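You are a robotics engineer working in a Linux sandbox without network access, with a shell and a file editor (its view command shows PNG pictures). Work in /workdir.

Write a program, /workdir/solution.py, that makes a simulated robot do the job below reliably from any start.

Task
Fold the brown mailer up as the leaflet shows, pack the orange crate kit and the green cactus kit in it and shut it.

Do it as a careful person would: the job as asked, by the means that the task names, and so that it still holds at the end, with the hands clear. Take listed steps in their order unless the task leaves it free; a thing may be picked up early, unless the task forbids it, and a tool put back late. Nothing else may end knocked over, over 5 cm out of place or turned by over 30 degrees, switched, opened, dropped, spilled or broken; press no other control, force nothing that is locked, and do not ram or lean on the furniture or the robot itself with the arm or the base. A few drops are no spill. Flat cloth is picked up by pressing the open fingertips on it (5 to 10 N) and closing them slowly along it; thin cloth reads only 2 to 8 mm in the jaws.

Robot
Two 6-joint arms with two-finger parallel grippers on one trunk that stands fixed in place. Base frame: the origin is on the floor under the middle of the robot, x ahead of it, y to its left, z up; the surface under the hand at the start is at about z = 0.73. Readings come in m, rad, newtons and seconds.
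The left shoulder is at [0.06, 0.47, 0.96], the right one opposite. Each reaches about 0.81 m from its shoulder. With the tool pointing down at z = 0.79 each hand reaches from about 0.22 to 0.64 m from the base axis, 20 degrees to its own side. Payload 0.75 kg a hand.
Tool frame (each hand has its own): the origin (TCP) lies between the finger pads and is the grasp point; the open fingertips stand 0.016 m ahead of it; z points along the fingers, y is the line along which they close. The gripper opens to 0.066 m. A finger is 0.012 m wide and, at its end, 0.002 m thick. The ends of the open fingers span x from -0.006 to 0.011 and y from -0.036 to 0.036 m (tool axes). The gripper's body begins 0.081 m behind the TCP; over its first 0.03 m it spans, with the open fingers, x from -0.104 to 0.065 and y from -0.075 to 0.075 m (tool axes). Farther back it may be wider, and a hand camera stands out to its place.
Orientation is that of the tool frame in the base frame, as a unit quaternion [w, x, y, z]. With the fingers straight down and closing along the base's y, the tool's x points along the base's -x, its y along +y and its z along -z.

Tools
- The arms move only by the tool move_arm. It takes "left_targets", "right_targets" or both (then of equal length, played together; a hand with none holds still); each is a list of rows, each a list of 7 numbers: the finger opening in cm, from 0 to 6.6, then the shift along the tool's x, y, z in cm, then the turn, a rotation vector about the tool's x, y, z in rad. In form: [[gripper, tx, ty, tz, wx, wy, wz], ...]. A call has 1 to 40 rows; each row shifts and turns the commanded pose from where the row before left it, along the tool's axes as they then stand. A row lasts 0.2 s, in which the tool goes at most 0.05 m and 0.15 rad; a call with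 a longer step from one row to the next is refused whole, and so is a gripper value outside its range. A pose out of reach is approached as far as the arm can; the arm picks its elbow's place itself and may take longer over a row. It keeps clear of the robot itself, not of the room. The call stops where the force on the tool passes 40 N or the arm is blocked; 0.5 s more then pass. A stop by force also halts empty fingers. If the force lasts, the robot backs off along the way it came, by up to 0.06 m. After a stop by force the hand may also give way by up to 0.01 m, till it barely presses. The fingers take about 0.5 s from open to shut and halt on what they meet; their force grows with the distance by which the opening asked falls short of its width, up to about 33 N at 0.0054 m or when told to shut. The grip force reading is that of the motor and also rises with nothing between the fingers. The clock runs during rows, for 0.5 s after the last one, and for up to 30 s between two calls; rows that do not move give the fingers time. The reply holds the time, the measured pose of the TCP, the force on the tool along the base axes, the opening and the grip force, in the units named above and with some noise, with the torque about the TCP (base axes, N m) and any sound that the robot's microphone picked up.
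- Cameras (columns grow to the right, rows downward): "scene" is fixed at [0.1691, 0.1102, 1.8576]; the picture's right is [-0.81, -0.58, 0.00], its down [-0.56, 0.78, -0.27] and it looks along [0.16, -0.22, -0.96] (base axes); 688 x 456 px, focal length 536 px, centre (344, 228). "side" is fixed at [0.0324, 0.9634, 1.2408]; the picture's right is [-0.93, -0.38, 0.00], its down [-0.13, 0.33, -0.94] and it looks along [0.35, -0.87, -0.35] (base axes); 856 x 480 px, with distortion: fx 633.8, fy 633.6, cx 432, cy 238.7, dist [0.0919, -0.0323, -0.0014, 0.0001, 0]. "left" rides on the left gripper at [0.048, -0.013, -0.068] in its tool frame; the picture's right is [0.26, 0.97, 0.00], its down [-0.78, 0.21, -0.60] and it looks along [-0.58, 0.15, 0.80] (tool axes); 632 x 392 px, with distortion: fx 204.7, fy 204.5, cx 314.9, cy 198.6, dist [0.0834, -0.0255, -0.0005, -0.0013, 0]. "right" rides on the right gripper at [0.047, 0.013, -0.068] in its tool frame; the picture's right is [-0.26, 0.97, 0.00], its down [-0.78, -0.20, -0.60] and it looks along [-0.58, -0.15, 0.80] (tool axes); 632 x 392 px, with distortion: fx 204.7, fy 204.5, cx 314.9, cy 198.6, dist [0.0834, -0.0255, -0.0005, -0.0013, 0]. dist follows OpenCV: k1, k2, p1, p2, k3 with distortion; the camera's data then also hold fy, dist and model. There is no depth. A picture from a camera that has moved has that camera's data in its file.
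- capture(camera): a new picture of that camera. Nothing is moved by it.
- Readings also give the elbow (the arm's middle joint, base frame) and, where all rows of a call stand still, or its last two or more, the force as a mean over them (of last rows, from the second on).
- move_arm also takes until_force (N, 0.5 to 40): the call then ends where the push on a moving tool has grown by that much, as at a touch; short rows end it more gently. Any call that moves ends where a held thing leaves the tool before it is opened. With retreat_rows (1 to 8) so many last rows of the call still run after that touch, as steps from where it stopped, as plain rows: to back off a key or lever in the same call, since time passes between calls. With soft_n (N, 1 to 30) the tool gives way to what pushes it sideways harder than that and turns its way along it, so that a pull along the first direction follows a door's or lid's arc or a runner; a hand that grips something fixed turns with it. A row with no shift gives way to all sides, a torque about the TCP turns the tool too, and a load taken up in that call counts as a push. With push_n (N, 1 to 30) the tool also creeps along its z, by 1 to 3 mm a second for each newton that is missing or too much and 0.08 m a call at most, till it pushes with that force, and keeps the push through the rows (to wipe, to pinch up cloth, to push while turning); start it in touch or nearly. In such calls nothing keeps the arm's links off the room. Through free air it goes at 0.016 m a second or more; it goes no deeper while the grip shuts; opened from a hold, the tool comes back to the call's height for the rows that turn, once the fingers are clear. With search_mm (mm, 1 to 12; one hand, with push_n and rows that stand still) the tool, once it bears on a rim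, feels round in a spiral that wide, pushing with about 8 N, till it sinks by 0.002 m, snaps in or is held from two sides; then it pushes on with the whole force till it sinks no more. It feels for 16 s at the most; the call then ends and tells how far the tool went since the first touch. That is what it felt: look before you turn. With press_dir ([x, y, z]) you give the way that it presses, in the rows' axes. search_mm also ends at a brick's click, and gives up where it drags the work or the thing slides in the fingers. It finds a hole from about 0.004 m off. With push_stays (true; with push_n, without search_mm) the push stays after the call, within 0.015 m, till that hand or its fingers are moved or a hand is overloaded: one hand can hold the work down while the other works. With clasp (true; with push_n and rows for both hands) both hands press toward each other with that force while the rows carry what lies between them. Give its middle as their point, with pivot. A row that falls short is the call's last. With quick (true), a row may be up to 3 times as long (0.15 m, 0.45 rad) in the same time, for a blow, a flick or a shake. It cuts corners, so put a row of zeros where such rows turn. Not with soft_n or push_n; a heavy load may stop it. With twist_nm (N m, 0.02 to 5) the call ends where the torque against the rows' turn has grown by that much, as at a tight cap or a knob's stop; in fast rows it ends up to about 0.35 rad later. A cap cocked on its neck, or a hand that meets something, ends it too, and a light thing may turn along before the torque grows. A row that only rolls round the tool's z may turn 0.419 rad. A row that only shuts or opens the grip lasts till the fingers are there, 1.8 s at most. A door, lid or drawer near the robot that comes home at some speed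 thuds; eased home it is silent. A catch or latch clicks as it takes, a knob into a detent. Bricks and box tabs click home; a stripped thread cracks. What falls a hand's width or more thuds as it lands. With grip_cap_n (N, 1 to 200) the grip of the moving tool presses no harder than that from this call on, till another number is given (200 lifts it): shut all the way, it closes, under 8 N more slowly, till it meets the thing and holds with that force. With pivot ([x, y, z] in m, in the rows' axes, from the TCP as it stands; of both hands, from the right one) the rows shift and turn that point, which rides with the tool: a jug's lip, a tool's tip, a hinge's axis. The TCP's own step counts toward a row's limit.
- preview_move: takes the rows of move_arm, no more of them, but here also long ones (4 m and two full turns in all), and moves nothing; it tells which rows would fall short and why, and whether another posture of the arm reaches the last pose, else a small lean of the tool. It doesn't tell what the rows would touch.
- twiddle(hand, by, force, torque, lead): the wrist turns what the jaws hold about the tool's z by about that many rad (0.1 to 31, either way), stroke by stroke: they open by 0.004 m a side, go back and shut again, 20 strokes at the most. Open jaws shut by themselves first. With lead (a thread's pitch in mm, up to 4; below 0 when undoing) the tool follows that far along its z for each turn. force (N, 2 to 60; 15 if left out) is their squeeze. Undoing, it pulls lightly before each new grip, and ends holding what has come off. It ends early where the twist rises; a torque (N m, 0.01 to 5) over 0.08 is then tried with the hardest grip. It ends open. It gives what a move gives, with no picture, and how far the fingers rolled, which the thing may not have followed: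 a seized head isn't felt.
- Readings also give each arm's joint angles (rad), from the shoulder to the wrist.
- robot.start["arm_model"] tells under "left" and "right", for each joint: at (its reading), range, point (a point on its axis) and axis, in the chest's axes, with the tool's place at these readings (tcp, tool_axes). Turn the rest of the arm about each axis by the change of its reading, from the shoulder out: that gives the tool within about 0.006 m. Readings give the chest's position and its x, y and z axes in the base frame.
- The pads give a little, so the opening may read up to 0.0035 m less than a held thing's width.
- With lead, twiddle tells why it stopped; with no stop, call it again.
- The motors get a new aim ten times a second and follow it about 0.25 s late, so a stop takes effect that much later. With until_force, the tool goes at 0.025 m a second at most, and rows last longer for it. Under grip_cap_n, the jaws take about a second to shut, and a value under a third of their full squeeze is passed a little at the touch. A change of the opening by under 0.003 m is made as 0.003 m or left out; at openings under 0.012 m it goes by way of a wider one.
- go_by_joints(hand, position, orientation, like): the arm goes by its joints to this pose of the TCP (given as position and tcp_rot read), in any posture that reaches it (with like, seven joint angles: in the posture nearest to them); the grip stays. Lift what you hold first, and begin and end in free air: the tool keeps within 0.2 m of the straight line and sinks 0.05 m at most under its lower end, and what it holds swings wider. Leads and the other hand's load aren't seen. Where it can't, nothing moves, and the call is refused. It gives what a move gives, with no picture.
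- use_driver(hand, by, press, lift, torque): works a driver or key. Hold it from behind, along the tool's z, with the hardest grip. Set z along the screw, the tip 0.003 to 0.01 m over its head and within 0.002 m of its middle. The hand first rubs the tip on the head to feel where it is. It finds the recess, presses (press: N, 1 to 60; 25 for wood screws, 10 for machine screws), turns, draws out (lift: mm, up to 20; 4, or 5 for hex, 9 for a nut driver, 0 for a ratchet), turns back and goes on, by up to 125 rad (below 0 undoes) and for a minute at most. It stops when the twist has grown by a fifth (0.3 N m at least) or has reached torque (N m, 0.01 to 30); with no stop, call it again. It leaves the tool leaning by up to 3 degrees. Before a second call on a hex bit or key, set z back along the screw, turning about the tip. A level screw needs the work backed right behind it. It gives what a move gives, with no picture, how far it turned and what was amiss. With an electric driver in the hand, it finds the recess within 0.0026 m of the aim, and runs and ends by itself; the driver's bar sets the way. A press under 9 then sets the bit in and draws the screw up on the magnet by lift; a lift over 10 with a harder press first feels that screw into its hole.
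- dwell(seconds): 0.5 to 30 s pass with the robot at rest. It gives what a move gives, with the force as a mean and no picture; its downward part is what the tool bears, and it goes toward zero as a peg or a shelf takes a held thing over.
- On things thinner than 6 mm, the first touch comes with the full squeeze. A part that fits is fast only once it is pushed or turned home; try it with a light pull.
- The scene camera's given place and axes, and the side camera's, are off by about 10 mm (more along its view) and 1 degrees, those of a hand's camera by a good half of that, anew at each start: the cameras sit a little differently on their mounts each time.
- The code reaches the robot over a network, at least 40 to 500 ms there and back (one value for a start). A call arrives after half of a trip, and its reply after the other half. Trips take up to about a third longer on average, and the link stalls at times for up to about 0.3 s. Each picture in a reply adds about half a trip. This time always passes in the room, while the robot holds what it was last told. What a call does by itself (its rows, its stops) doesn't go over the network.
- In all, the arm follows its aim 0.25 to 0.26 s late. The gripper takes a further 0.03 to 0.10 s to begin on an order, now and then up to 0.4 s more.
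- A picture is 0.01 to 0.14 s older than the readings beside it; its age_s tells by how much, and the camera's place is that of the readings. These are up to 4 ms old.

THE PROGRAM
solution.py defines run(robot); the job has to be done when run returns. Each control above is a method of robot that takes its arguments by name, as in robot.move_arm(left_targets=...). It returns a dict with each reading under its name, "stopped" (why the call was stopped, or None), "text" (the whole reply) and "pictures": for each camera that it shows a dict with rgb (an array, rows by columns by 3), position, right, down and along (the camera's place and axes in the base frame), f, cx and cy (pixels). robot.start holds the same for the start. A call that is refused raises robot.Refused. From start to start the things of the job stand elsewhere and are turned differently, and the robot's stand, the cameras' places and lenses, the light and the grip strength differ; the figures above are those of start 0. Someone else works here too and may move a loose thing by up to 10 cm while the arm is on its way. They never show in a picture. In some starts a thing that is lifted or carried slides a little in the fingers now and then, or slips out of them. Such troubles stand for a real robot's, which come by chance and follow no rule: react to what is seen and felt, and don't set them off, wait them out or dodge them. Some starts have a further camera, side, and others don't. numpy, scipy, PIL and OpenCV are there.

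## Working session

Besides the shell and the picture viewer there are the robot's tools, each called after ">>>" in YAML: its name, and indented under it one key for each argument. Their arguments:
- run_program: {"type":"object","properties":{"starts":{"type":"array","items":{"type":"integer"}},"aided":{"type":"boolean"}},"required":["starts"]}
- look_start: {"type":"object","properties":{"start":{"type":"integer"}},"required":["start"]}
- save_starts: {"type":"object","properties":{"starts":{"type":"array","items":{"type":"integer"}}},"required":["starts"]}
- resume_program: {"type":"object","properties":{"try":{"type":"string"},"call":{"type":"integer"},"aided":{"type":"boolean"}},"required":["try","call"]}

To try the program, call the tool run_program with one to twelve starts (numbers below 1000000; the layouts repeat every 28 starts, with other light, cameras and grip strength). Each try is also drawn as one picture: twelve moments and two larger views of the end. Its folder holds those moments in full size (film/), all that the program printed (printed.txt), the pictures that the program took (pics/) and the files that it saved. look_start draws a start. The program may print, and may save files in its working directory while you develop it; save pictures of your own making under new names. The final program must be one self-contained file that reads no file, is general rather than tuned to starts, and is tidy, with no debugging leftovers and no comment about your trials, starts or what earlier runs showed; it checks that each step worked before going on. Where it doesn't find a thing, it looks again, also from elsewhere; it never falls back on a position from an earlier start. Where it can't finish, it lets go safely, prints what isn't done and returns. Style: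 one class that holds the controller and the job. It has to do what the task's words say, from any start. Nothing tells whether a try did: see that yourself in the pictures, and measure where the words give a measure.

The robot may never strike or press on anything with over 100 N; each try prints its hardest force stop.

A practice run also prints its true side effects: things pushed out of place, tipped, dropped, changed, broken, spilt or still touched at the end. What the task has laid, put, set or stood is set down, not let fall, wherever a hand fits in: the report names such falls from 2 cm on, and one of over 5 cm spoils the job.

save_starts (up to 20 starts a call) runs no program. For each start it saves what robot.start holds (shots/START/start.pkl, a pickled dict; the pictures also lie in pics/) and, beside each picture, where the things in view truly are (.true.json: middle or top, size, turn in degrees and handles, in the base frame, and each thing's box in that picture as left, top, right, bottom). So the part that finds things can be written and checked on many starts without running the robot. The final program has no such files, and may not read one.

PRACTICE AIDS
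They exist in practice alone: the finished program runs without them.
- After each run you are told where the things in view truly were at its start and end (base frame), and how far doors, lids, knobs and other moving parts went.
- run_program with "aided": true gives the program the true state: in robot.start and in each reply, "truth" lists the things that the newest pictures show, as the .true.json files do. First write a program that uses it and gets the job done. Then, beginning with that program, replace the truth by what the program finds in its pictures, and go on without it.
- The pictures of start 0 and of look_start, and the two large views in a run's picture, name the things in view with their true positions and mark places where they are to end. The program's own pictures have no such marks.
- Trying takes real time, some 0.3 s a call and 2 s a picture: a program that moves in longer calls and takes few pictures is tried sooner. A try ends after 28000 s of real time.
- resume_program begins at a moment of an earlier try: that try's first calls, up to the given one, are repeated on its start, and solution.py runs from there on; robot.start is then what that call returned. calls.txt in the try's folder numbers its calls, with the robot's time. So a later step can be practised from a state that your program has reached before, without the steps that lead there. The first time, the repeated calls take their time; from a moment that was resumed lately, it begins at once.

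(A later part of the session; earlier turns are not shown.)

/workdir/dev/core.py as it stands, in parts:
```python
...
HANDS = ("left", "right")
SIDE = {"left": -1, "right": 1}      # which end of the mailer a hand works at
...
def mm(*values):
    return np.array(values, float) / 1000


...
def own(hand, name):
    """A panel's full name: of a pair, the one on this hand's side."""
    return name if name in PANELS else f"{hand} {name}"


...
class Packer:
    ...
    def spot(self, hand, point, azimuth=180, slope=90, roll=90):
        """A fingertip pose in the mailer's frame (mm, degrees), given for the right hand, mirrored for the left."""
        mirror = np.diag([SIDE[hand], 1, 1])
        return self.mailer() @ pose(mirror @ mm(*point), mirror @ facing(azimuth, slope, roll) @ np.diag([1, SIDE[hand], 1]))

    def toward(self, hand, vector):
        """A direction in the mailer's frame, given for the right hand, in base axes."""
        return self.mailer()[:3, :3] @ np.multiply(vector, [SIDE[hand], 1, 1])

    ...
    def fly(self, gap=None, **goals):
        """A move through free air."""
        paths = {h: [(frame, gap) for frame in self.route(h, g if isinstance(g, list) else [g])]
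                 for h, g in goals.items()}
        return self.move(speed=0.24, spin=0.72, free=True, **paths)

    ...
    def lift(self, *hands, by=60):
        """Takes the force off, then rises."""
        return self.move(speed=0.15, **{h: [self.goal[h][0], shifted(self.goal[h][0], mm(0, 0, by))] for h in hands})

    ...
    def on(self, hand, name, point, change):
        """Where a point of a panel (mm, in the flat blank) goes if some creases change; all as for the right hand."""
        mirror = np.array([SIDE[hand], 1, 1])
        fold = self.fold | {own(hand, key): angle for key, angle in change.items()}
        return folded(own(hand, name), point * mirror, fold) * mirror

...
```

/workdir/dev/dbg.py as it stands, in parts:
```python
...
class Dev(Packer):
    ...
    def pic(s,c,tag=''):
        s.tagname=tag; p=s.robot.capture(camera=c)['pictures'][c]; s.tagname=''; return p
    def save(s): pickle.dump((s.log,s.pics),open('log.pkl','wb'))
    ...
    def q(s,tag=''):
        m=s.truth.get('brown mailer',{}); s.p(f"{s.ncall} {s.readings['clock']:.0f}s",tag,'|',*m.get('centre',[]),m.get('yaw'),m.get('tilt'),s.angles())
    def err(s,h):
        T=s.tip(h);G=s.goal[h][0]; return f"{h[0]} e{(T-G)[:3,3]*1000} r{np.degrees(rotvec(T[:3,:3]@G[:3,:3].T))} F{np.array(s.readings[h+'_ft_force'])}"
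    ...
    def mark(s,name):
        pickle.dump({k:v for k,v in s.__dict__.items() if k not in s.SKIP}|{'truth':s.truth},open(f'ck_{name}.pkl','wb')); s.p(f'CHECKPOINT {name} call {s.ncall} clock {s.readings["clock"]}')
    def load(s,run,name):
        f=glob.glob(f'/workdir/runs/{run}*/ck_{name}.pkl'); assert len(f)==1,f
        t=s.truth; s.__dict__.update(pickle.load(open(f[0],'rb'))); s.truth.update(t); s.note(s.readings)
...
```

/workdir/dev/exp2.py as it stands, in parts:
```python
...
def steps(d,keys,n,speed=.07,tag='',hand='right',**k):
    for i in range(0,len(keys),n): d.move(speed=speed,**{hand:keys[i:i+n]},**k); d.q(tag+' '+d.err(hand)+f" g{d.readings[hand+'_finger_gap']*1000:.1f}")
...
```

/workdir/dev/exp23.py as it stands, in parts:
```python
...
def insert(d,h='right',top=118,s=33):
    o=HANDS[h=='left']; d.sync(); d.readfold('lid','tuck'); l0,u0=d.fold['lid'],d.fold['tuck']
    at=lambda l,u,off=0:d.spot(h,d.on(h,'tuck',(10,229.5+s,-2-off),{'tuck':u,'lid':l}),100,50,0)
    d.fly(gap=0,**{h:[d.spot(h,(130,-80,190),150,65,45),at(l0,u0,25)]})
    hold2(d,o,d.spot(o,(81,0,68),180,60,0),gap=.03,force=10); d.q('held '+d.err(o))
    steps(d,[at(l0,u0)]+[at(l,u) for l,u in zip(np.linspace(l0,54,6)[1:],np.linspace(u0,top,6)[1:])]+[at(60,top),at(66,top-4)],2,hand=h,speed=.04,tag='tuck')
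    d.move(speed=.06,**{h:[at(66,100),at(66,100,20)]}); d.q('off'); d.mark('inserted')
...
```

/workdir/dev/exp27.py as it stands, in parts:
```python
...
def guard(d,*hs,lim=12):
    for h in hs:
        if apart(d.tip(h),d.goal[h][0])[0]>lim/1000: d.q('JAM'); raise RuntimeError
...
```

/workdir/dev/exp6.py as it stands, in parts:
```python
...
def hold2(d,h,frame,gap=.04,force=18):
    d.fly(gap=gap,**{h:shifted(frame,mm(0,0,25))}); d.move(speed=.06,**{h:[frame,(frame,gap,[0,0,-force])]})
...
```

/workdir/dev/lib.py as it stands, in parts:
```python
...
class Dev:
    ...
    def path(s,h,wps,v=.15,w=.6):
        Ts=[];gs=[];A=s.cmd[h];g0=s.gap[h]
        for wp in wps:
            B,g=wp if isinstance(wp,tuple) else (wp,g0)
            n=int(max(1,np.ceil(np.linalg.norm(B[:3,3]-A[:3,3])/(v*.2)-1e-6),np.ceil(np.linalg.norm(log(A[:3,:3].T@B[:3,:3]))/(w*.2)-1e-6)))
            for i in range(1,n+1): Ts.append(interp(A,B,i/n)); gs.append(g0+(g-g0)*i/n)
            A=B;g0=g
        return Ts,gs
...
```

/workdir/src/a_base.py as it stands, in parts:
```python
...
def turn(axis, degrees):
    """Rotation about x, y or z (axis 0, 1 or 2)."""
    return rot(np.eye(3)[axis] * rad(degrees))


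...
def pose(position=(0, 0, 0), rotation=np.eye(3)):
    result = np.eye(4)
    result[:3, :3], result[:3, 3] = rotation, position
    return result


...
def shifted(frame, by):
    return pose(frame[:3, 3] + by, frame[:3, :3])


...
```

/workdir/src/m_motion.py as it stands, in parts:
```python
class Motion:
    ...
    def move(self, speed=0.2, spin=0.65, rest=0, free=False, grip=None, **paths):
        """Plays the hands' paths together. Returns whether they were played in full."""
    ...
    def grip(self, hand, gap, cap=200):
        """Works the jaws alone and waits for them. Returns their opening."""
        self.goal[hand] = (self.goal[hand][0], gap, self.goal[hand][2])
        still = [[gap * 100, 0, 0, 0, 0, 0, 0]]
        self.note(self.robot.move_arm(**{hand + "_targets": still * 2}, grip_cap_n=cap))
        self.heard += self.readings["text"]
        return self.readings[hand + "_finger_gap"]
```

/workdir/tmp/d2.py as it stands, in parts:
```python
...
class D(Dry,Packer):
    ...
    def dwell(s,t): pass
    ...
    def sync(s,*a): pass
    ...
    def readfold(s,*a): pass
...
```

>>> resume_program:
  try: "060_start49"
  call: 302
  aided: true

```text
start 49: the program ran to its end; ended at 620 s after 34 calls; force stops 0; side effects: none; picture: runs/065_start49/film.png
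truly, at the start (base frame, m): brown mailer middle [0.297, -0.045, 0.731], turned -93.0 degrees; orange crate kit middle [0.491, 0.193, 0.738], turned -96.0 degrees; brown mailer inside top [0.301, -0.046, 0.733], turned -93.0 degrees; green cactus kit middle [0.346, 0.296, 0.739], turned -103.0 degrees; pink-potted cactus middle [0.43, 0.365, 0.753], turned -81.0 degrees; blue-potted cactus middle [0.49, 0.365, 0.745], turned -63.0 degrees; yellow-potted cactus middle [0.49, 0.425, 0.747], turned -72.0 degrees; red-potted cactus middle [0.43, 0.425, 0.745], turned -90.0 degrees; white-potted cactus middle [0.55, 0.365, 0.749], turned -45.0 degrees; black-potted cactus middle [0.55, 0.425, 0.753], turned -54.0 degrees; bare slate base middle [0.487, 0.55, 0.738], turned -90.0 degrees; brown mailer front wall middle [0.209, -0.04, 0.731], turned to 0.0 degrees (shut 90.0, open 0.0); brown mailer right outer wall middle [0.29, -0.165, 0.731], turned to -0.0 degrees (shut 90.0, open 0.0); brown mailer back wall middle [0.385, -0.051, 0.731], turned to -0.0 degrees (shut 90.0, open 0.0); brown mailer right front ear middle [0.204, -0.15, 0.731], turned to -0.0 degrees (shut 90.0, open 0.0); brown mailer right wall top middle [0.288, -0.2, 0.731], turned to 0.0 degrees (shut 90.0, open 0.0)
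truly, at the end (base frame, m): brown mailer middle [0.535, -0.069, 0.788], turned -111.0 degrees; orange crate kit middle [0.394, -0.061, 0.738], turned 161.0 degrees; brown mailer inside top [0.534, -0.068, 0.792], turned -111.0 degrees; green cactus kit middle [0.413, -0.001, 0.739], turned 161.0 degrees; brown mailer back wall middle [0.506, -0.057, 0.844], turned to 91.2 degrees (shut 90.0, open 0.0); brown mailer right back ear middle [0.477, -0.138, 0.819], turned to 89.5 degrees (shut 90.0, open 0.0); brown mailer right inner wall middle [0.476, -0.133, 0.788], turned to 96.7 degrees (shut 90.0, open 0.0); brown mailer lid middle [0.428, -0.028, 0.824], turned to 18.9 degrees (shut 90.0, open 0.0); brown mailer left back ear middle [0.538, 0.022, 0.819], turned to 89.5 degrees (shut 90.0, open 0.0); brown mailer right outer wall middle [0.474, -0.14, 0.788], turned to 89.6 degrees (shut 90.0, open 0.0); brown mailer right wall top middle [0.446, -0.126, 0.788], turned to 82.6 degrees (shut 90.0, open 0.0); brown mailer left inner wall middle [0.533, 0.019, 0.788], turned to 98.4 degrees (shut 90.0, open 0.0); brown mailer right lid wing middle [0.406, -0.107, 0.803], turned to 78.2 degrees (shut 90.0, open 0.0); brown mailer left outer wall middle [0.537, 0.025, 0.788], turned to 89.6 degrees (shut 90.0, open 0.0); brown mailer left wall top middle [0.506, 0.034, 0.788], turned to 80.9 degrees (shut 90.0, open 0.0); brown mailer front wall middle [0.506, -0.057, 0.732], turned to 90.2 degrees (shut 90.0, open 0.0)
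truly, parts that move: brown mailer front wall turns from 90 (shut) to 0 (open) degrees: 0 at the start, 0 to 90.2 on the way, 90.2 at the end; brown mailer right outer wall turns from 90 (shut) to 0 (open) degrees: -0 at the start, -0 to 89.6 on the way, 89.6 at the end; brown mailer back wall turns from 90 (shut) to 0 (open) degrees: -0 at the start, -0 to 91.2 on the way, 91.2 at the end; brown mailer right front ear turns from 90 (shut) to 0 (open) degrees: -0 at the start, -0 to -0 on the way, -0 at the end; brown mailer right wall top turns from 90 (shut) to 0 (open) degrees: 0 at the start, 0 to 82.6 on the way, 82.6 at the end; brown mailer right lid wing turns from 90 (shut) to 0 (open) degrees: -4.6 at the start, -5.3 to 91.2 on the way, 78.2 at the end; brown mailer left lid wing turns from 90 (shut) to 0 (open) degrees: 0.1 at the start, 0.1 to 95.2 on the way, 79.3 at the end; brown mailer left wall top turns from 90 (shut) to 0 (open) degrees: 80.8 at the start, 80.8 to 80.9 on the way, 80.9 at the end
```

```bash
cd /workdir && dev/K 65
```

```text
304 552s pinched g1.8 f32.9 g1.8 f32.7 | 0.371 -0.023 -96.0 0 lid=-8 rlw=-5 tf=-1
305 556s in g3.1 f32.9 l e[-1.3 0.8 -0.9] F[10.3 -10.9 -2.5]r e[1. 2. 0.4] F[2.1 0.6 5.2] | 0.374 -0.021 -97.0 0 llw=92 lid=-8 rlw=91 tf=-1
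306 558s down g2.9 f32.9 l e[-1.2 0.5 -1.3] F[4.9 -11.2 -5.1]r e[-0.8 1.8 0.3] F[4.8 7.7 -0.8] | 0.375 -0.021 -97.0 0 llw=93 lid=13 rlw=91 tf=-1
307 559s down g3.2 f32.9 l e[-2.1 -7.6 -0.2] F[1.6 -1.7 3.3]r e[0.6 1.3 1.7] F[0.8 0.8 4.9] | 0.378 -0.021 0.734 -98.0 1 llw=94 lid=27 rlw=91 tf=-1
308 561s down g3.2 f33.2 l e[-2.5 -4.4 -4.7] F[0.5 -1.9 2.7]r e[1.8 1.1 1.6] F[0.7 1.8 4.8] | 0.379 -0.021 0.734 -97.0 1 llw=94 lid=41 rlw=91
309 562s let go | 0.369 -0.028 0.737 -104.0 3 llw=95 lid=40 rlw=88
311 567s lowered | 0.368 -0.028 0.737 -105.0 3 bw=91 fw=89 llw=95 lid=40 rlw=88 tf=-1
CHECKPOINT lowered call 311 clock 566.7
313 572s at r e[-1.1 0.5 -0.9] F[-2. -1.8 -5.4] | 0.367 -0.028 0.737 -105.0 3 fw=90 llw=95 lid=40 rlw=88 tf=-1
315 573s pinched g1.8 f32.7 r e[0.8 1. -0.5] F[-1.3 -2.8 -0.1] | 0.368 -0.029 0.738 -105.0 3 fw=90 llw=95 lid=40 rlw=88 tf=-2
318 579s alone | 0.36 -0.019 0.733 -106.0 1 bw=91 fw=90 llw=87 lid=33 rlw=87 tf=4
CHECKPOINT alone call 318 clock 579.4
319 583s r e[1.3 1.1 -2.8] F[5.6 2.8 -2.7] g2.0 | 0.49 -0.059 0.81 -106.0 79 bw=91 fw=90 llw=80 lid=20 rlw=79 tf=8
 TEXT heard: thud
320 585s r e[0.2 1.7 -2.8] F[5.1 1.9 -3.] g2.0 | 0.478 -0.054 0.934 -107.0 125 bw=91 llw=79 lid=20 rlw=79 tf=5
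321 587s r e[0.8 1. -1.6] F[4.1 1.5 -1.8] g1.8 | 0.452 -0.049 0.968 -107.0 141 llw=79 lid=20 rlw=79 tf=5
322 588s r e[1.7 1.5 1.2] F[3.3 0.1 3.2] g1.8 | 0.428 -0.042 0.974 -107.0 149 llw=79 lid=20 rlw=79 tf=4
323 589s r e[1.4 2.2 1.3] F[1.8 -0.3 3.2] g1.8 | 0.412 -0.038 0.97 -106.0 153 llw=79 lid=20 rlw=79 tf=4
CHECKPOINT in call 323 clock 589.1
325 590s opened | 0.555 -0.074 0.788 -110.0 90 bw=91 fw=90 llw=79 lid=20 rlw=79 tf=1
326 592s out | 0.555 -0.074 0.788 -110.0 90 bw=91 fw=90 llw=79 lid=20 rlw=79 tf=1
CHECKPOINT inserted call 326 clock 592.0
328 600s r e[-0.4 2.2 -8.3] F[16.8 11.2 -1.1] g0.0 | 0.555 -0.074 0.788 -110.0 90 bw=91 fw=90 lid=20 rlw=79
329 602s r e[23.6 -1.9 39.9] F[3.9 -3.6 26.3] g0.0 | 0.556 -0.069 0.788 -111.0 90 bw=91 fw=90 lid=19 rlw=78
330 604s r e[26. 1.6 49.4] F[3.6 -3.6 29.9] g0.0 | 0.558 -0.066 0.788 -111.0 90 bw=91 fw=90 lid=19 rlw=78
331 605s r e[25.8 1.5 49.4] F[-11.7 -12.7 31.1] g0.0 | 0.558 -0.066 0.788 -111.0 90 bw=91 fw=90 lid=19 rlw=78
332 606s r e[26. 1.6 49.3] F[6. -2.7 39.1] g0.0 | 0.558 -0.066 0.788 -111.0 90 bw=91 fw=90 lid=19 rlw=78
333 608s shut | 0.535 -0.069 0.788 -111.0 90 bw=91 fw=90 lid=19 rlw=78
334 619s later | 0.535 -0.069 0.788 -111.0 90 bw=91 fw=90 lid=19 rlw=78
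CHECKPOINT shut call 336 clock 619.0
```

```bash
cd /workdir && cat > dev/exp28.py <<'E'
from exp27 import *
def flatten(d,h='right'):
    o=HANDS[h=='left']; d.sync(); d.readfold('lid'); l0=d.fold['lid']
    at=lambda l,off=0:d.spot(h,d.on(h,'lid',(35,119.5+85,-1-off),{'lid':l}),190,55,90)
    d.fly(gap=0,**{h:[shifted(at(l0,25),d.toward(h,mm(80,0,30))),at(l0,20)]}); d.move(speed=.06,**{h:at(l0,-2)}); d.q('on '+d.err(h))
    d.grip(o,.02); d.q('let go'); d.move(speed=.15,**{o:d.goal[o][0]@pose(mm(0,0,-45))}); d.fly(**{o:d.spot(o,(190,-40,170),170,55,45)}); d.q('alone')
    steps(d,[at(l) for l in np.linspace(l0,86,7)[1:]],3,hand=h,speed=.07); guard(d,h)
    steps(d,[at(l) for l in (70,55,45)]+[at(42,25)],4,hand=h,speed=.1); d.fly(**{h:d.spot(h,(190,-40,190),170,55,45)}); d.q('rest'); d.mark('flattened')
def tuck(d,h,x=63,s=28,heading=162,top=113,up=-1):
    o=HANDS[h=='left']; d.sync(); d.readfold('back','lid','tuck'); l0,u0=d.fold['lid'],d.fold['tuck']
    def at(l,u,back=0): return nip(d,h,'tuck',(x,229.5+s),heading,{'tuck':u,'lid':l},up)@pose(mm(0,0,-back))
    R=d.spot(o,(80,-18,68),180,58,0)
    d.fly(gap=.04,**{h:[shifted(at(l0,u0,70),mm(0,0,15)),at(l0,u0,40)],o:shifted(R,d.toward(o,mm(35,0,45)))})
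    d.move(speed=.06,**{o:[shifted(R,d.toward(o,mm(5,0,8))),R,(R,.04,[0,0,-14])]}); d.q('held '+d.err(o))
    d.move(speed=.1,**{h:at(l0,u0)}); d.grip(h,0); d.q('pinched '+G(d,h)+d.err(h))
    for (la,ua),(lb,ub) in zip(*(lambda k:(k,k[1:]))([(l0,u0),(46,15),(47,35),(48,60),(50,100),(52,top),(60,top),(67,top-3)])):
        n=int(max(abs(lb-la),abs(ub-ua))/8)+2
        steps(d,[at(l,u) for l,u in zip(np.linspace(la,lb,n)[1:],np.linspace(ua,ub,n)[1:])],20,hand=h,speed=.06); d.fold.update(lid=lb,tuck=ub); guard(d,h,lim=15)
        if d.truth['brown mailer']['tilt']>12: raise RuntimeError
    d.mark('in'); d.pic(h); d.grip(h,.014); d.q('opened'); d.move(speed=.06,**{h:at(67,top-3,45)}); d.q('out')
    d.move(speed=.1,**{o:[R,shifted(R,d.toward(o,mm(30,0,40)))]}); d.fly(**{o:d.spot(o,(190,-40,170),170,55,45)}); d.mark('inserted')
def press(d,h):
    d.sync(); d.readfold('lid'); l0=d.fold['lid']
    at=lambda l,off=0:d.spot(h,d.on(h,'lid',(10,119.5+92,-1-off),{'lid':l}),180,70,90)
    d.fly(gap=0,**{h:[shifted(at(l0,20),d.toward(h,mm(130,0,40))),at(l0,20)]}); steps(d,[at(l) for l in np.linspace(l0,84,4)],2,hand=h,speed=.05); guard(d,h,lim=15)
    steps(d,[at(90),(at(90),0,[0,0,-6]),(at(90),0,[0,0,-12])],1,hand=h,speed=.04,rest=2); d.lift(h,by=80); d.q('shut'); d.dwell(10); d.q('later'); d.pic(h); d.pic('scene'); d.mark('shut')
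E
S="d.begin(.368,-.028,-105); d.fold=dict(X.BOX,lid=40,tuck=0)|{'left wing':92,'right wing':88};d.fly(left=X.nip(d,'left','wing',(112,190),257)@pose(rotation=turn(0,9)),right=d.spot('right',(190,-60,190),160,50,45))"
dev/D exp28 "$S" "X.flatten(d)" "X.tuck(d,'right')" "X.press(d,'right')"
cat > solution.py <<'E'
import sys; sys.path.insert(0,'/workdir/dev')
from dbg import *
import exp28 as X
def run(robot):
    d=Dev(robot)
    try: d.load('065_start49','lowered'); d.ncall=311; d.heard=''; X.flatten(d); X.tuck(d,'right'); X.press(d,'right')
    except RuntimeError: pass
    finally: d.save()
E
```

```text
1 fly:608 lr 11 right SING q5=0.25..0.97
6 flatten:7>steps:8 r 3 r.cam/tuck=4
7 flatten:7>steps:8 r 3 r.rail/tuck=-1
8 flatten:8>steps:8 r 7 r.rail/tuck=1 r.cam/tuck=3
11 tuck:14 l 7 l.d405/tuck=3
Traceback (most recent call last):
  File "/workdir/tmp/d2.py", line 20, in <module>
    print('==',f); exec(f if '(' in f or '=' in f else f'X.{f}(d)'); print(d.rows*.2,'s')
  File "<string>", line 1, in <module>
  File "/workdir/dev/exp28.py", line 19, in tuck
    if d.truth['brown mailer']['tilt']>12: raise RuntimeError
AttributeError: 'D' object has no attribute 'truth'
```

```bash
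cd /workdir && sed -i "s/R=d.spot(o,(80,-18,68),180,58,0)/R=d.spot(o,(80,-14,68),180,50,0)/; s/if d.truth\['brown mailer'\]\['tilt'\]>12/if hasattr(d,'truth') and d.truth['brown mailer']['tilt']>12/" dev/exp28.py
S="d.begin(.368,-.028,-100); d.fold=dict(X.BOX,lid=42,tuck=0)|{'left wing':92,'right wing':88};d.fly(**{h:d.spot(h,(190,-40,190),170,55,45) for h in HANDS})"
dev/D exp28 "$S" "X.tuck(d,'right')" "X.press(d,'right')"
```

```text
(no output)
```

>>> resume_program:
  try: "065_start49"
  call: 311
  aided: true

```text
start 49: the program ran to its end; ended at 589 s after 10 calls; force stops 0; side effects: none; picture: runs/066_start49/film.png
truly, at the start (base frame, m): brown mailer middle [0.297, -0.045, 0.731], turned -93.0 degrees; orange crate kit middle [0.491, 0.193, 0.738], turned -96.0 degrees; brown mailer inside top [0.301, -0.046, 0.733], turned -93.0 degrees; green cactus kit middle [0.346, 0.296, 0.739], turned -103.0 degrees; pink-potted cactus middle [0.43, 0.365, 0.753], turned -81.0 degrees; blue-potted cactus middle [0.49, 0.365, 0.745], turned -63.0 degrees; yellow-potted cactus middle [0.49, 0.425, 0.747], turned -72.0 degrees; red-potted cactus middle [0.43, 0.425, 0.745], turned -90.0 degrees; white-potted cactus middle [0.55, 0.365, 0.749], turned -45.0 degrees; black-potted cactus middle [0.55, 0.425, 0.753], turned -54.0 degrees; bare slate base middle [0.487, 0.55, 0.738], turned -90.0 degrees; brown mailer front wall middle [0.209, -0.04, 0.731], turned to 0.0 degrees (shut 90.0, open 0.0); brown mailer right outer wall middle [0.29, -0.165, 0.731], turned to -0.0 degrees (shut 90.0, open 0.0); brown mailer back wall middle [0.385, -0.051, 0.731], turned to -0.0 degrees (shut 90.0, open 0.0); brown mailer right front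 ear middle [0.204, -0.15, 0.731], turned to -0.0 degrees (shut 90.0, open 0.0); brown mailer right wall top middle [0.288, -0.2, 0.731], turned to 0.0 degrees (shut 90.0, open 0.0)
truly, at the end (base frame, m): brown mailer middle [0.301, -0.006, 0.731], turned -130.0 degrees; orange crate kit middle [0.274, -0.023, 0.741], turned 139.0 degrees; brown mailer inside top [0.304, -0.009, 0.733], turned -130.0 degrees; green cactus kit middle [0.316, 0.022, 0.742], turned 137.0 degrees; brown mailer left lid wing middle [0.362, 0.048, 0.836], turned to 82.6 degrees (shut 90.0, open 0.0); brown mailer left wall top middle [0.356, 0.059, 0.795], turned to 80.9 degrees (shut 90.0, open 0.0); brown mailer left outer wall middle [0.358, 0.062, 0.763], turned to 89.6 degrees (shut 90.0, open 0.0); brown mailer left inner wall middle [0.354, 0.056, 0.765], turned to 98.4 degrees (shut 90.0, open 0.0); brown mailer left back ear middle [0.38, 0.039, 0.761], turned to 89.5 degrees (shut 90.0, open 0.0); brown mailer right lid wing middle [0.259, -0.075, 0.836], turned to 82.2 degrees (shut 90.0, open 0.0); brown mailer lid middle [0.326, -0.027, 0.845], turned to 22.7 degrees (shut 90.0, open 0.0); brown mailer tuck flap middle [0.301, -0.006, 0.92], turned to -1.2 degrees (shut 90.0, open 0.0); brown mailer right wall top middle [0.246, -0.071, 0.795], turned to 82.5 degrees (shut 90.0, open 0.0); brown mailer front wall middle [0.258, 0.031, 0.763], turned to 89.5 degrees (shut 90.0, open 0.0); brown mailer back wall middle [0.344, -0.042, 0.763], turned to 91.2 degrees (shut 90.0, open 0.0); brown mailer right back ear middle [0.27, -0.091, 0.761], turned to 89.5 degrees (shut 90.0, open 0.0)
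truly, parts that move: brown mailer front wall turns from 90 (shut) to 0 (open) degrees: 0 at the start, 0 to 89.5 on the way, 89.5 at the end; brown mailer right outer wall turns from 90 (shut) to 0 (open) degrees: -0 at the start, -0 to 89.6 on the way, 89.6 at the end; brown mailer back wall turns from 90 (shut) to 0 (open) degrees: -0 at the start, -0 to 91.2 on the way, 91.2 at the end; brown mailer right front ear turns from 90 (shut) to 0 (open) degrees: -0 at the start, -0 to -0 on the way, -0 at the end; brown mailer right wall top turns from 90 (shut) to 0 (open) degrees: 0 at the start, 0 to 82.5 on the way, 82.5 at the end; brown mailer right lid wing turns from 90 (shut) to 0 (open) degrees: -4.6 at the start, -5.3 to 91.2 on the way, 82.2 at the end; brown mailer left lid wing turns from 90 (shut) to 0 (open) degrees: 0.1 at the start, 0.1 to 96 on the way, 82.6 at the end; brown mailer left wall top turns from 90 (shut) to 0 (open) degrees: 80.8 at the start, 80.8 to 80.9 on the way, 80.9 at the end
```

```bash
cd /workdir && dev/K 66
```

```text
313 570s on r e[1.5 -1.6 -1.8] F[1. 0.5 2.7] | 0.367 -0.027 0.737 -106.0 3 fw=90 llw=96 lid=40 rlw=88 tf=-1
314 571s let go | 0.355 -0.027 -110.0 0 fw=90 llw=86 lid=32 rlw=86 tf=-1
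316 577s alone | 0.351 -0.027 -113.0 0 bw=91 fw=90 llw=86 lid=28 rlw=85 tf=-1
317 578s r e[2.4 -1.5 -0.8] F[2.2 0.3 3.2] g0.0 | 0.321 -0.019 -124.0 0 bw=91 fw=90 llw=83 lid=24 rlw=83 tf=-1
318 579s r e[2.9 -0.2 -0.5] F[1.6 0.3 3.4] g0.0 | 0.302 -0.006 -130.0 0 bw=91 llw=83 lid=23 rlw=82 tf=-1
319 582s r e[-1. 2.4 -1.1] F[-0.5 0. -4.7] g0.0 | 0.301 -0.006 -130.0 0 bw=91 llw=83 lid=23 rlw=82 tf=-1
320 583s rest | 0.301 -0.006 -130.0 0 llw=83 lid=23 rlw=82 tf=-1
CHECKPOINT flattened call 320 clock 583.2
 TEXT right hand out of reach, approached as far as the arm can: row 24 (row 24: the arm would meet the robot's body; short by 0.002 m and 0.14 rad)
321 589s ABORT | 0.301 -0.006 -130.0 0 bw=91 fw=90 llw=83 lid=23 rlw=82 tf=-1
```

```bash
cd /workdir && cat > dev/exp29.py <<'E'
from exp28 import *
def wings(d,heading=258,lid=52,tilt=9,top=93,pt=(108,193)):
    d.sync(); d.readfold('back','lid','tuck','left wing','right wing'); l0=d.fold['lid']
    def at(h,a,l,back=0):
        return nip(d,h,'wing',pt,heading,{'wing':a,'lid':l})@pose(rotation=turn(0,-SIDE[h]*tilt*np.clip((a-60)/(top-60),0,1)))@pose(mm(0,0,-back))
    w={h:d.fold.get(own(h,'wing'),0) for h in HANDS}
    d.fly(gap=.04,**{h:[at(h,w[h],l0,55),at(h,w[h],l0)] for h in HANDS}); d.move(rest=5,**{h:(at(h,w[h],l0),0) for h in HANDS}); d.q('pinched '+G(d,'left')+G(d,'right'))
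    def both(keys,tag): d.move(speed=.07,**{h:[at(h,*k(h)) for k in keys] for h in HANDS}); d.q(tag+' '+G(d,'left')+d.err('left')+d.err('right')); d.fold.update({own(h,'wing'):keys[-1](h)[0] for h in HANDS},lid=keys[-1]('left')[1]); guard(d,*HANDS)
    both([lambda h,s=s:(w[h]+s*(top-w[h]),l0) for s in np.linspace(0,1,9)],'in')
    for a,b in((l0,25),(25,lid),(lid,32)): both([lambda h,l=l:(top,l) for l in np.linspace(a,b,5)[1:]],'down')
    d.move(rest=3,**{h:(at(h,top,32),.018) for h in HANDS}); d.q('let go'); d.move(speed=.15,**{h:at(h,top,32,45) for h in HANDS}); d.q('lowered')
    d.fly(**{h:d.spot(h,(190,-50,180),170,55,45) for h in HANDS}); d.q('away'); d.mark('lowered')
E
S="d.begin(.371,-.023,-96); d.fold=dict(X.BOX,lid=-8,tuck=0)"
dev/D exp29 "$S" "X.wings(d)" "X.tuck(d,'right')"
cat > solution.py <<'E'
import sys; sys.path.insert(0,'/workdir/dev')
from dbg import *
import exp29 as X
def run(robot):
    d=Dev(robot)
    try: d.load('060_start49','packed'); d.ncall=302; d.heard=''; X.wings(d); X.tuck(d,'right'); X.press(d,'right')
    except RuntimeError: pass
    finally: d.save()
E
```

```text
11 tuck:14 l 7 l.d405/tuck=5
```

>>> resume_program:
  try: "060_start49"
  call: 302
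  aided: true

```text
start 49: the program ran to its end; ended at 588 s after 20 calls; force stops 0; side effects: mailer flap is still touched; mailer left side is still touched; mailer left roll is still touched; mailer right dust is still touched; mailer right roll is still touched; picture: runs/067_start49/film.png
truly, at the start (base frame, m): brown mailer middle [0.297, -0.045, 0.731], turned -93.0 degrees; orange crate kit middle [0.491, 0.193, 0.738], turned -96.0 degrees; brown mailer inside top [0.301, -0.046, 0.733], turned -93.0 degrees; green cactus kit middle [0.346, 0.296, 0.739], turned -103.0 degrees; pink-potted cactus middle [0.43, 0.365, 0.753], turned -81.0 degrees; blue-potted cactus middle [0.49, 0.365, 0.745], turned -63.0 degrees; yellow-potted cactus middle [0.49, 0.425, 0.747], turned -72.0 degrees; red-potted cactus middle [0.43, 0.425, 0.745], turned -90.0 degrees; white-potted cactus middle [0.55, 0.365, 0.749], turned -45.0 degrees; black-potted cactus middle [0.55, 0.425, 0.753], turned -54.0 degrees; bare slate base middle [0.487, 0.55, 0.738], turned -90.0 degrees; brown mailer front wall middle [0.209, -0.04, 0.731], turned to 0.0 degrees (shut 90.0, open 0.0); brown mailer right outer wall middle [0.29, -0.165, 0.731], turned to -0.0 degrees (shut 90.0, open 0.0); brown mailer back wall middle [0.385, -0.051, 0.731], turned to -0.0 degrees (shut 90.0, open 0.0); brown mailer right front ear middle [0.204, -0.15, 0.731], turned to -0.0 degrees (shut 90.0, open 0.0); brown mailer right wall top middle [0.288, -0.2, 0.731], turned to 0.0 degrees (shut 90.0, open 0.0)
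truly, at the end (base frame, m): brown mailer middle [0.386, -0.037, 0.743], turned -82.0 degrees; orange crate kit middle [0.377, -0.064, 0.756], turned -171.0 degrees; brown mailer inside top [0.39, -0.036, 0.744], turned -82.0 degrees; green cactus kit middle [0.373, -0.006, 0.749], turned -173.0 degrees; brown mailer left wall top middle [0.373, 0.055, 0.794], turned to 93.5 degrees (shut 90.0, open 0.0); brown mailer left lid wing middle [0.37, 0.046, 0.791], turned to 88.6 degrees (shut 90.0, open 0.0); brown mailer left outer wall middle [0.373, 0.054, 0.763], turned to 89.7 degrees (shut 90.0, open 0.0); brown mailer left inner wall middle [0.374, 0.047, 0.764], turned to 85.9 degrees (shut 90.0, open 0.0); brown mailer right lid wing middle [0.39, -0.107, 0.81], turned to 87.9 degrees (shut 90.0, open 0.0); brown mailer right front ear middle [0.366, -0.121, 0.783], turned to 89.5 degrees (shut 90.0, open 0.0); brown mailer right wall top middle [0.396, -0.113, 0.816], turned to 95.0 degrees (shut 90.0, open 0.0); brown mailer left back ear middle [0.404, 0.054, 0.761], turned to 89.5 degrees (shut 90.0, open 0.0); brown mailer tuck flap middle [0.328, -0.036, 0.812], turned to 91.8 degrees (shut 90.0, open 0.0); brown mailer right inner wall middle [0.396, -0.114, 0.784], turned to 85.4 degrees (shut 90.0, open 0.0); brown mailer right outer wall middle [0.397, -0.12, 0.785], turned to 89.6 degrees (shut 90.0, open 0.0); brown mailer front wall middle [0.329, -0.041, 0.773], turned to 90.4 degrees (shut 90.0, open 0.0)
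truly, parts that move: brown mailer front wall turns from 90 (shut) to 0 (open) degrees: 0 at the start, 0 to 90.4 on the way, 90.4 at the end; brown mailer right outer wall turns from 90 (shut) to 0 (open) degrees: -0 at the start, -0 to 89.6 on the way, 89.6 at the end; brown mailer back wall turns from 90 (shut) to 0 (open) degrees: -0 at the start, -0 to 91.1 on the way, 91 at the end; brown mailer right front ear turns from 90 (shut) to 0 (open) degrees: -0 at the start, -0 to 89.5 on the way, 89.5 at the end; brown mailer right wall top turns from 90 (shut) to 0 (open) degrees: 0 at the start, 0 to 95 on the way, 95 at the end; brown mailer right lid wing turns from 90 (shut) to 0 (open) degrees: -4.6 at the start, -5.1 to 91.6 on the way, 87.9 at the end; brown mailer left lid wing turns from 90 (shut) to 0 (open) degrees: 0.1 at the start, 0 to 93.9 on the way, 88.6 at the end; brown mailer left wall top turns from 90 (shut) to 0 (open) degrees: 80.8 at the start, 80.8 to 93.5 on the way, 93.5 at the end
```

```bash
cd /workdir && dev/K 67
```

```text
304 552s pinched g1.8 f32.9 g1.8 f32.5 | 0.371 -0.023 -96.0 0 lid=-8 rlw=-5 tf=-1
305 556s in g2.9 f32.9 l e[-2.1 0. -0.3] F[9.6 -10.1 -1.4]r e[-0.5 1.1 -0.2] F[8.2 6.8 0.] | 0.373 -0.022 -97.0 0 llw=92 lid=-8 rlw=90 tf=-1
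306 558s down g2.9 f33.4 l e[-1.9 -8. 0.7] F[6.2 -9.8 -4.3]r e[-0.1 1.7 1.3] F[1.2 1.5 4.3] | 0.377 -0.022 0.733 -97.0 1 llw=93 lid=22 rlw=91 tf=-1
307 560s down g2.9 f33.2 l e[-2.2 -3.1 -6.] F[1.4 -2.4 2.6]r e[2.3 0.6 1.] F[0.9 0.3 4.9] | 0.378 -0.021 0.734 -97.0 1 llw=94 lid=50 rlw=91
308 561s down g2.9 f33.5 l e[-4.8 -6.9 -2.7] F[-0.3 -1.1 -6.6]r e[1.3 0.8 0.4] F[1.2 0.9 -5.3] | 0.377 -0.022 0.733 -96.0 1 llw=92 lid=30 rlw=92 tf=-1
309 564s let go | 0.369 -0.021 -91.0 0 llw=83 lid=24 rlw=83 tf=-1
310 565s lowered | 0.368 -0.022 -91.0 0 llw=83 lid=23 rlw=82 tf=-1
311 568s away | 0.368 -0.022 -91.0 0 llw=83 rlw=82 tf=-1
CHECKPOINT lowered call 311 clock 568.3
313 575s held l e[5.3 1.4 -3.] F[-4.2 6.4 16.6] | 0.368 -0.03 -91.0 0 bw=91 fw=89 llw=83 lid=23 rlw=82 tf=-1
315 577s pinched g1.8 f33.1 r e[1.1 1.6 -1.8] F[-1.2 -1.7 0.3] | 0.368 -0.03 -91.0 0 bw=91 fw=90 llw=81 lid=20 rlw=79
316 579s r e[6.1 1.1 5.7] F[0.9 -1.5 4.1] g2.0 | 0.367 -0.031 -92.0 0 fw=90 llw=88 lid=39 rlw=87 tf=21
317 580s r e[-0.7 1.6 0.4] F[3.2 -1.1 -0.3] g2.0 | 0.367 -0.031 -92.0 0 fw=90 llw=88 lid=45 rlw=88 tf=34
318 582s r e[-1.8 0. -4.5] F[5.1 1.6 -3.2] g2.0 | 0.372 -0.031 -90.0 1 llw=89 lid=52 rlw=88 tf=51
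319 584s r e[-2.4 0. -5.2] F[6.5 2.9 -5.] g2.9 | 0.382 -0.037 0.743 -84.0 8 fw=90 llw=89 rlw=88 tf=75
320 585s r e[-2.8 0.1 -4.8] F[4.9 1.9 -3.6] g3.6 | 0.383 -0.038 0.747 -84.0 10 fw=90 llw=89 rlw=88 tf=83
321 586s r e[6.4 -1.9 3.5] F[2. -4.8 8.8] g4.6 | 0.384 -0.038 0.745 -83.0 9 fw=90 llw=89 rlw=88 tf=89
322 588s r e[14.5 -3.5 10.7] F[2.9 -8.1 10.9] g5.7 | 0.386 -0.037 0.743 -82.0 7 fw=90 llw=89 rlw=88 tf=92
322 588s JAM | 0.386 -0.037 0.743 -82.0 7 fw=90 llw=89 rlw=88 tf=92
```

```bash
cd /workdir && cat > dev/exp30.py <<'E'
from exp29 import *
def pretuck(d,h,lean=-24,top=88,x=12,roll=1):
    o=HANDS[h=='left']; d.sync(); d.readfold('back','lid','tuck'); l0,u0=d.fold['lid'],d.fold['tuck']
    def at(l,u,back=0): return nip(d,h,'tuck',(x,229.5+26),270,{'tuck':u,'lid':l},roll)@pose(mm(0,0,-back))
    H=(35,-8,180,60,180)
    d.fly(gap=.03,**{o:[d.spot(o,(130,-10,150),*H[2:]),d.spot(o,(H[0]+25,H[1],90),*H[2:])]})
    hold2(d,o,d.spot(o,(*H[:2],21),*H[2:]),gap=.026,force=14); d.q('held '+d.err(o))
    d.fly(gap=.04,**{h:[at(l0,u0,60),at(l0,u0)]}); d.grip(h,0); d.q('pinched '+G(d,h)+d.err(h))
    r=.6*(top-15)
    for (la,ua),(lb,ub) in zip(*(lambda k:(k,k[1:]))([(l0,u0),(l0-6,30),(lean,top),(-8,r)])):
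        n=int(max(abs(lb-la),abs(ub-ua))/8)+2
        steps(d,[at(l,u) for l,u in zip(np.linspace(la,lb,n)[1:],np.linspace(ua,ub,n)[1:])],20,hand=h,speed=.08); d.fold.update(lid=lb,tuck=ub); guard(d,h,lim=20)
    d.grip(h,.03); d.move(speed=.15,**{h:at(-8,r,50)}); d.fly(**{h:d.spot(h,(190,-30,220),170,70,45)}); d.lift(o,by=40); d.fly(**{o:[d.spot(o,(130,-20,140),*H[2:]),d.spot(o,(190,-30,190),170,70,45)]}); d.q('pretucked'); d.mark('pretucked')
E
S="d.begin(.375,-.02,-94); d.fold=dict(X.BOX,lid=-8,tuck=0)"
for r in 1 -1; do echo roll $r; dev/D exp30 "$S" "X.pretuck(d,'right',roll=$r)"; done
S="d.begin(.385,-.02,-94); d.fold=dict(X.BOX,lid=-8,tuck=45)"
for a in "250,48,9,93,(114,187)" "245,48,9,93,(116,186)" "258,48,22,93,(112,190)"; do echo $a; dev/D exp30 "$S" "X.wings(d,$a)"; done
```

```text
roll 1
2 hold2:13>fly:608 l 2 l.rail/lw=0 l.rail/lid=3
3 pretuck:7>hold2:13 l 5 l.rail/lid=-0 l.rail/lw=-1
4 pretuck:8>fly:608 r 14 right REACH q3=0.20 
5 pretuck:12>steps:8 r 4 right REACH q3=0.20
6 pretuck:12>steps:8 r 8 HANDS 12 cmd 24
7 pretuck:12>steps:8 r 6 HANDS 18 cmd 29
10 pretuck:13>lift:617 l 4 l.rail/lid=-0 l.rail/lw=-1
roll -1
2 hold2:13>fly:608 l 2 l.rail/lw=0 l.rail/lid=3
3 pretuck:7>hold2:13 l 5 l.rail/lid=-0 l.rail/lw=-1
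4 pretuck:8>fly:608 r 17 right REACH q3=0.20
5 pretuck:12>steps:8 r 4 right REACH q3=0.20
6 pretuck:12>steps:8 r 8 right Q6LIM -3.06..3.07 JUMP 6.14
7 pretuck:12>steps:8 r 6 right Q6LIM -3.10..3.08 JUMP 6.18
10 pretuck:13>lift:617 l 4 l.rail/lid=-0 l.rail/lw=-1
250,48,9,93,(114,187)
245,48,9,93,(116,186)
5 wings:10>both:8 lr 4 r.body/plate=10
258,48,22,93,(112,190)
4 wings:10>both:8 lr 8 left SING q5=0.25..0.85
5 wings:10>both:8 lr 4 left Q6LIM -2.93..-2.33 right Q6LIM 2.48..2.93 JUMP 0.57
```

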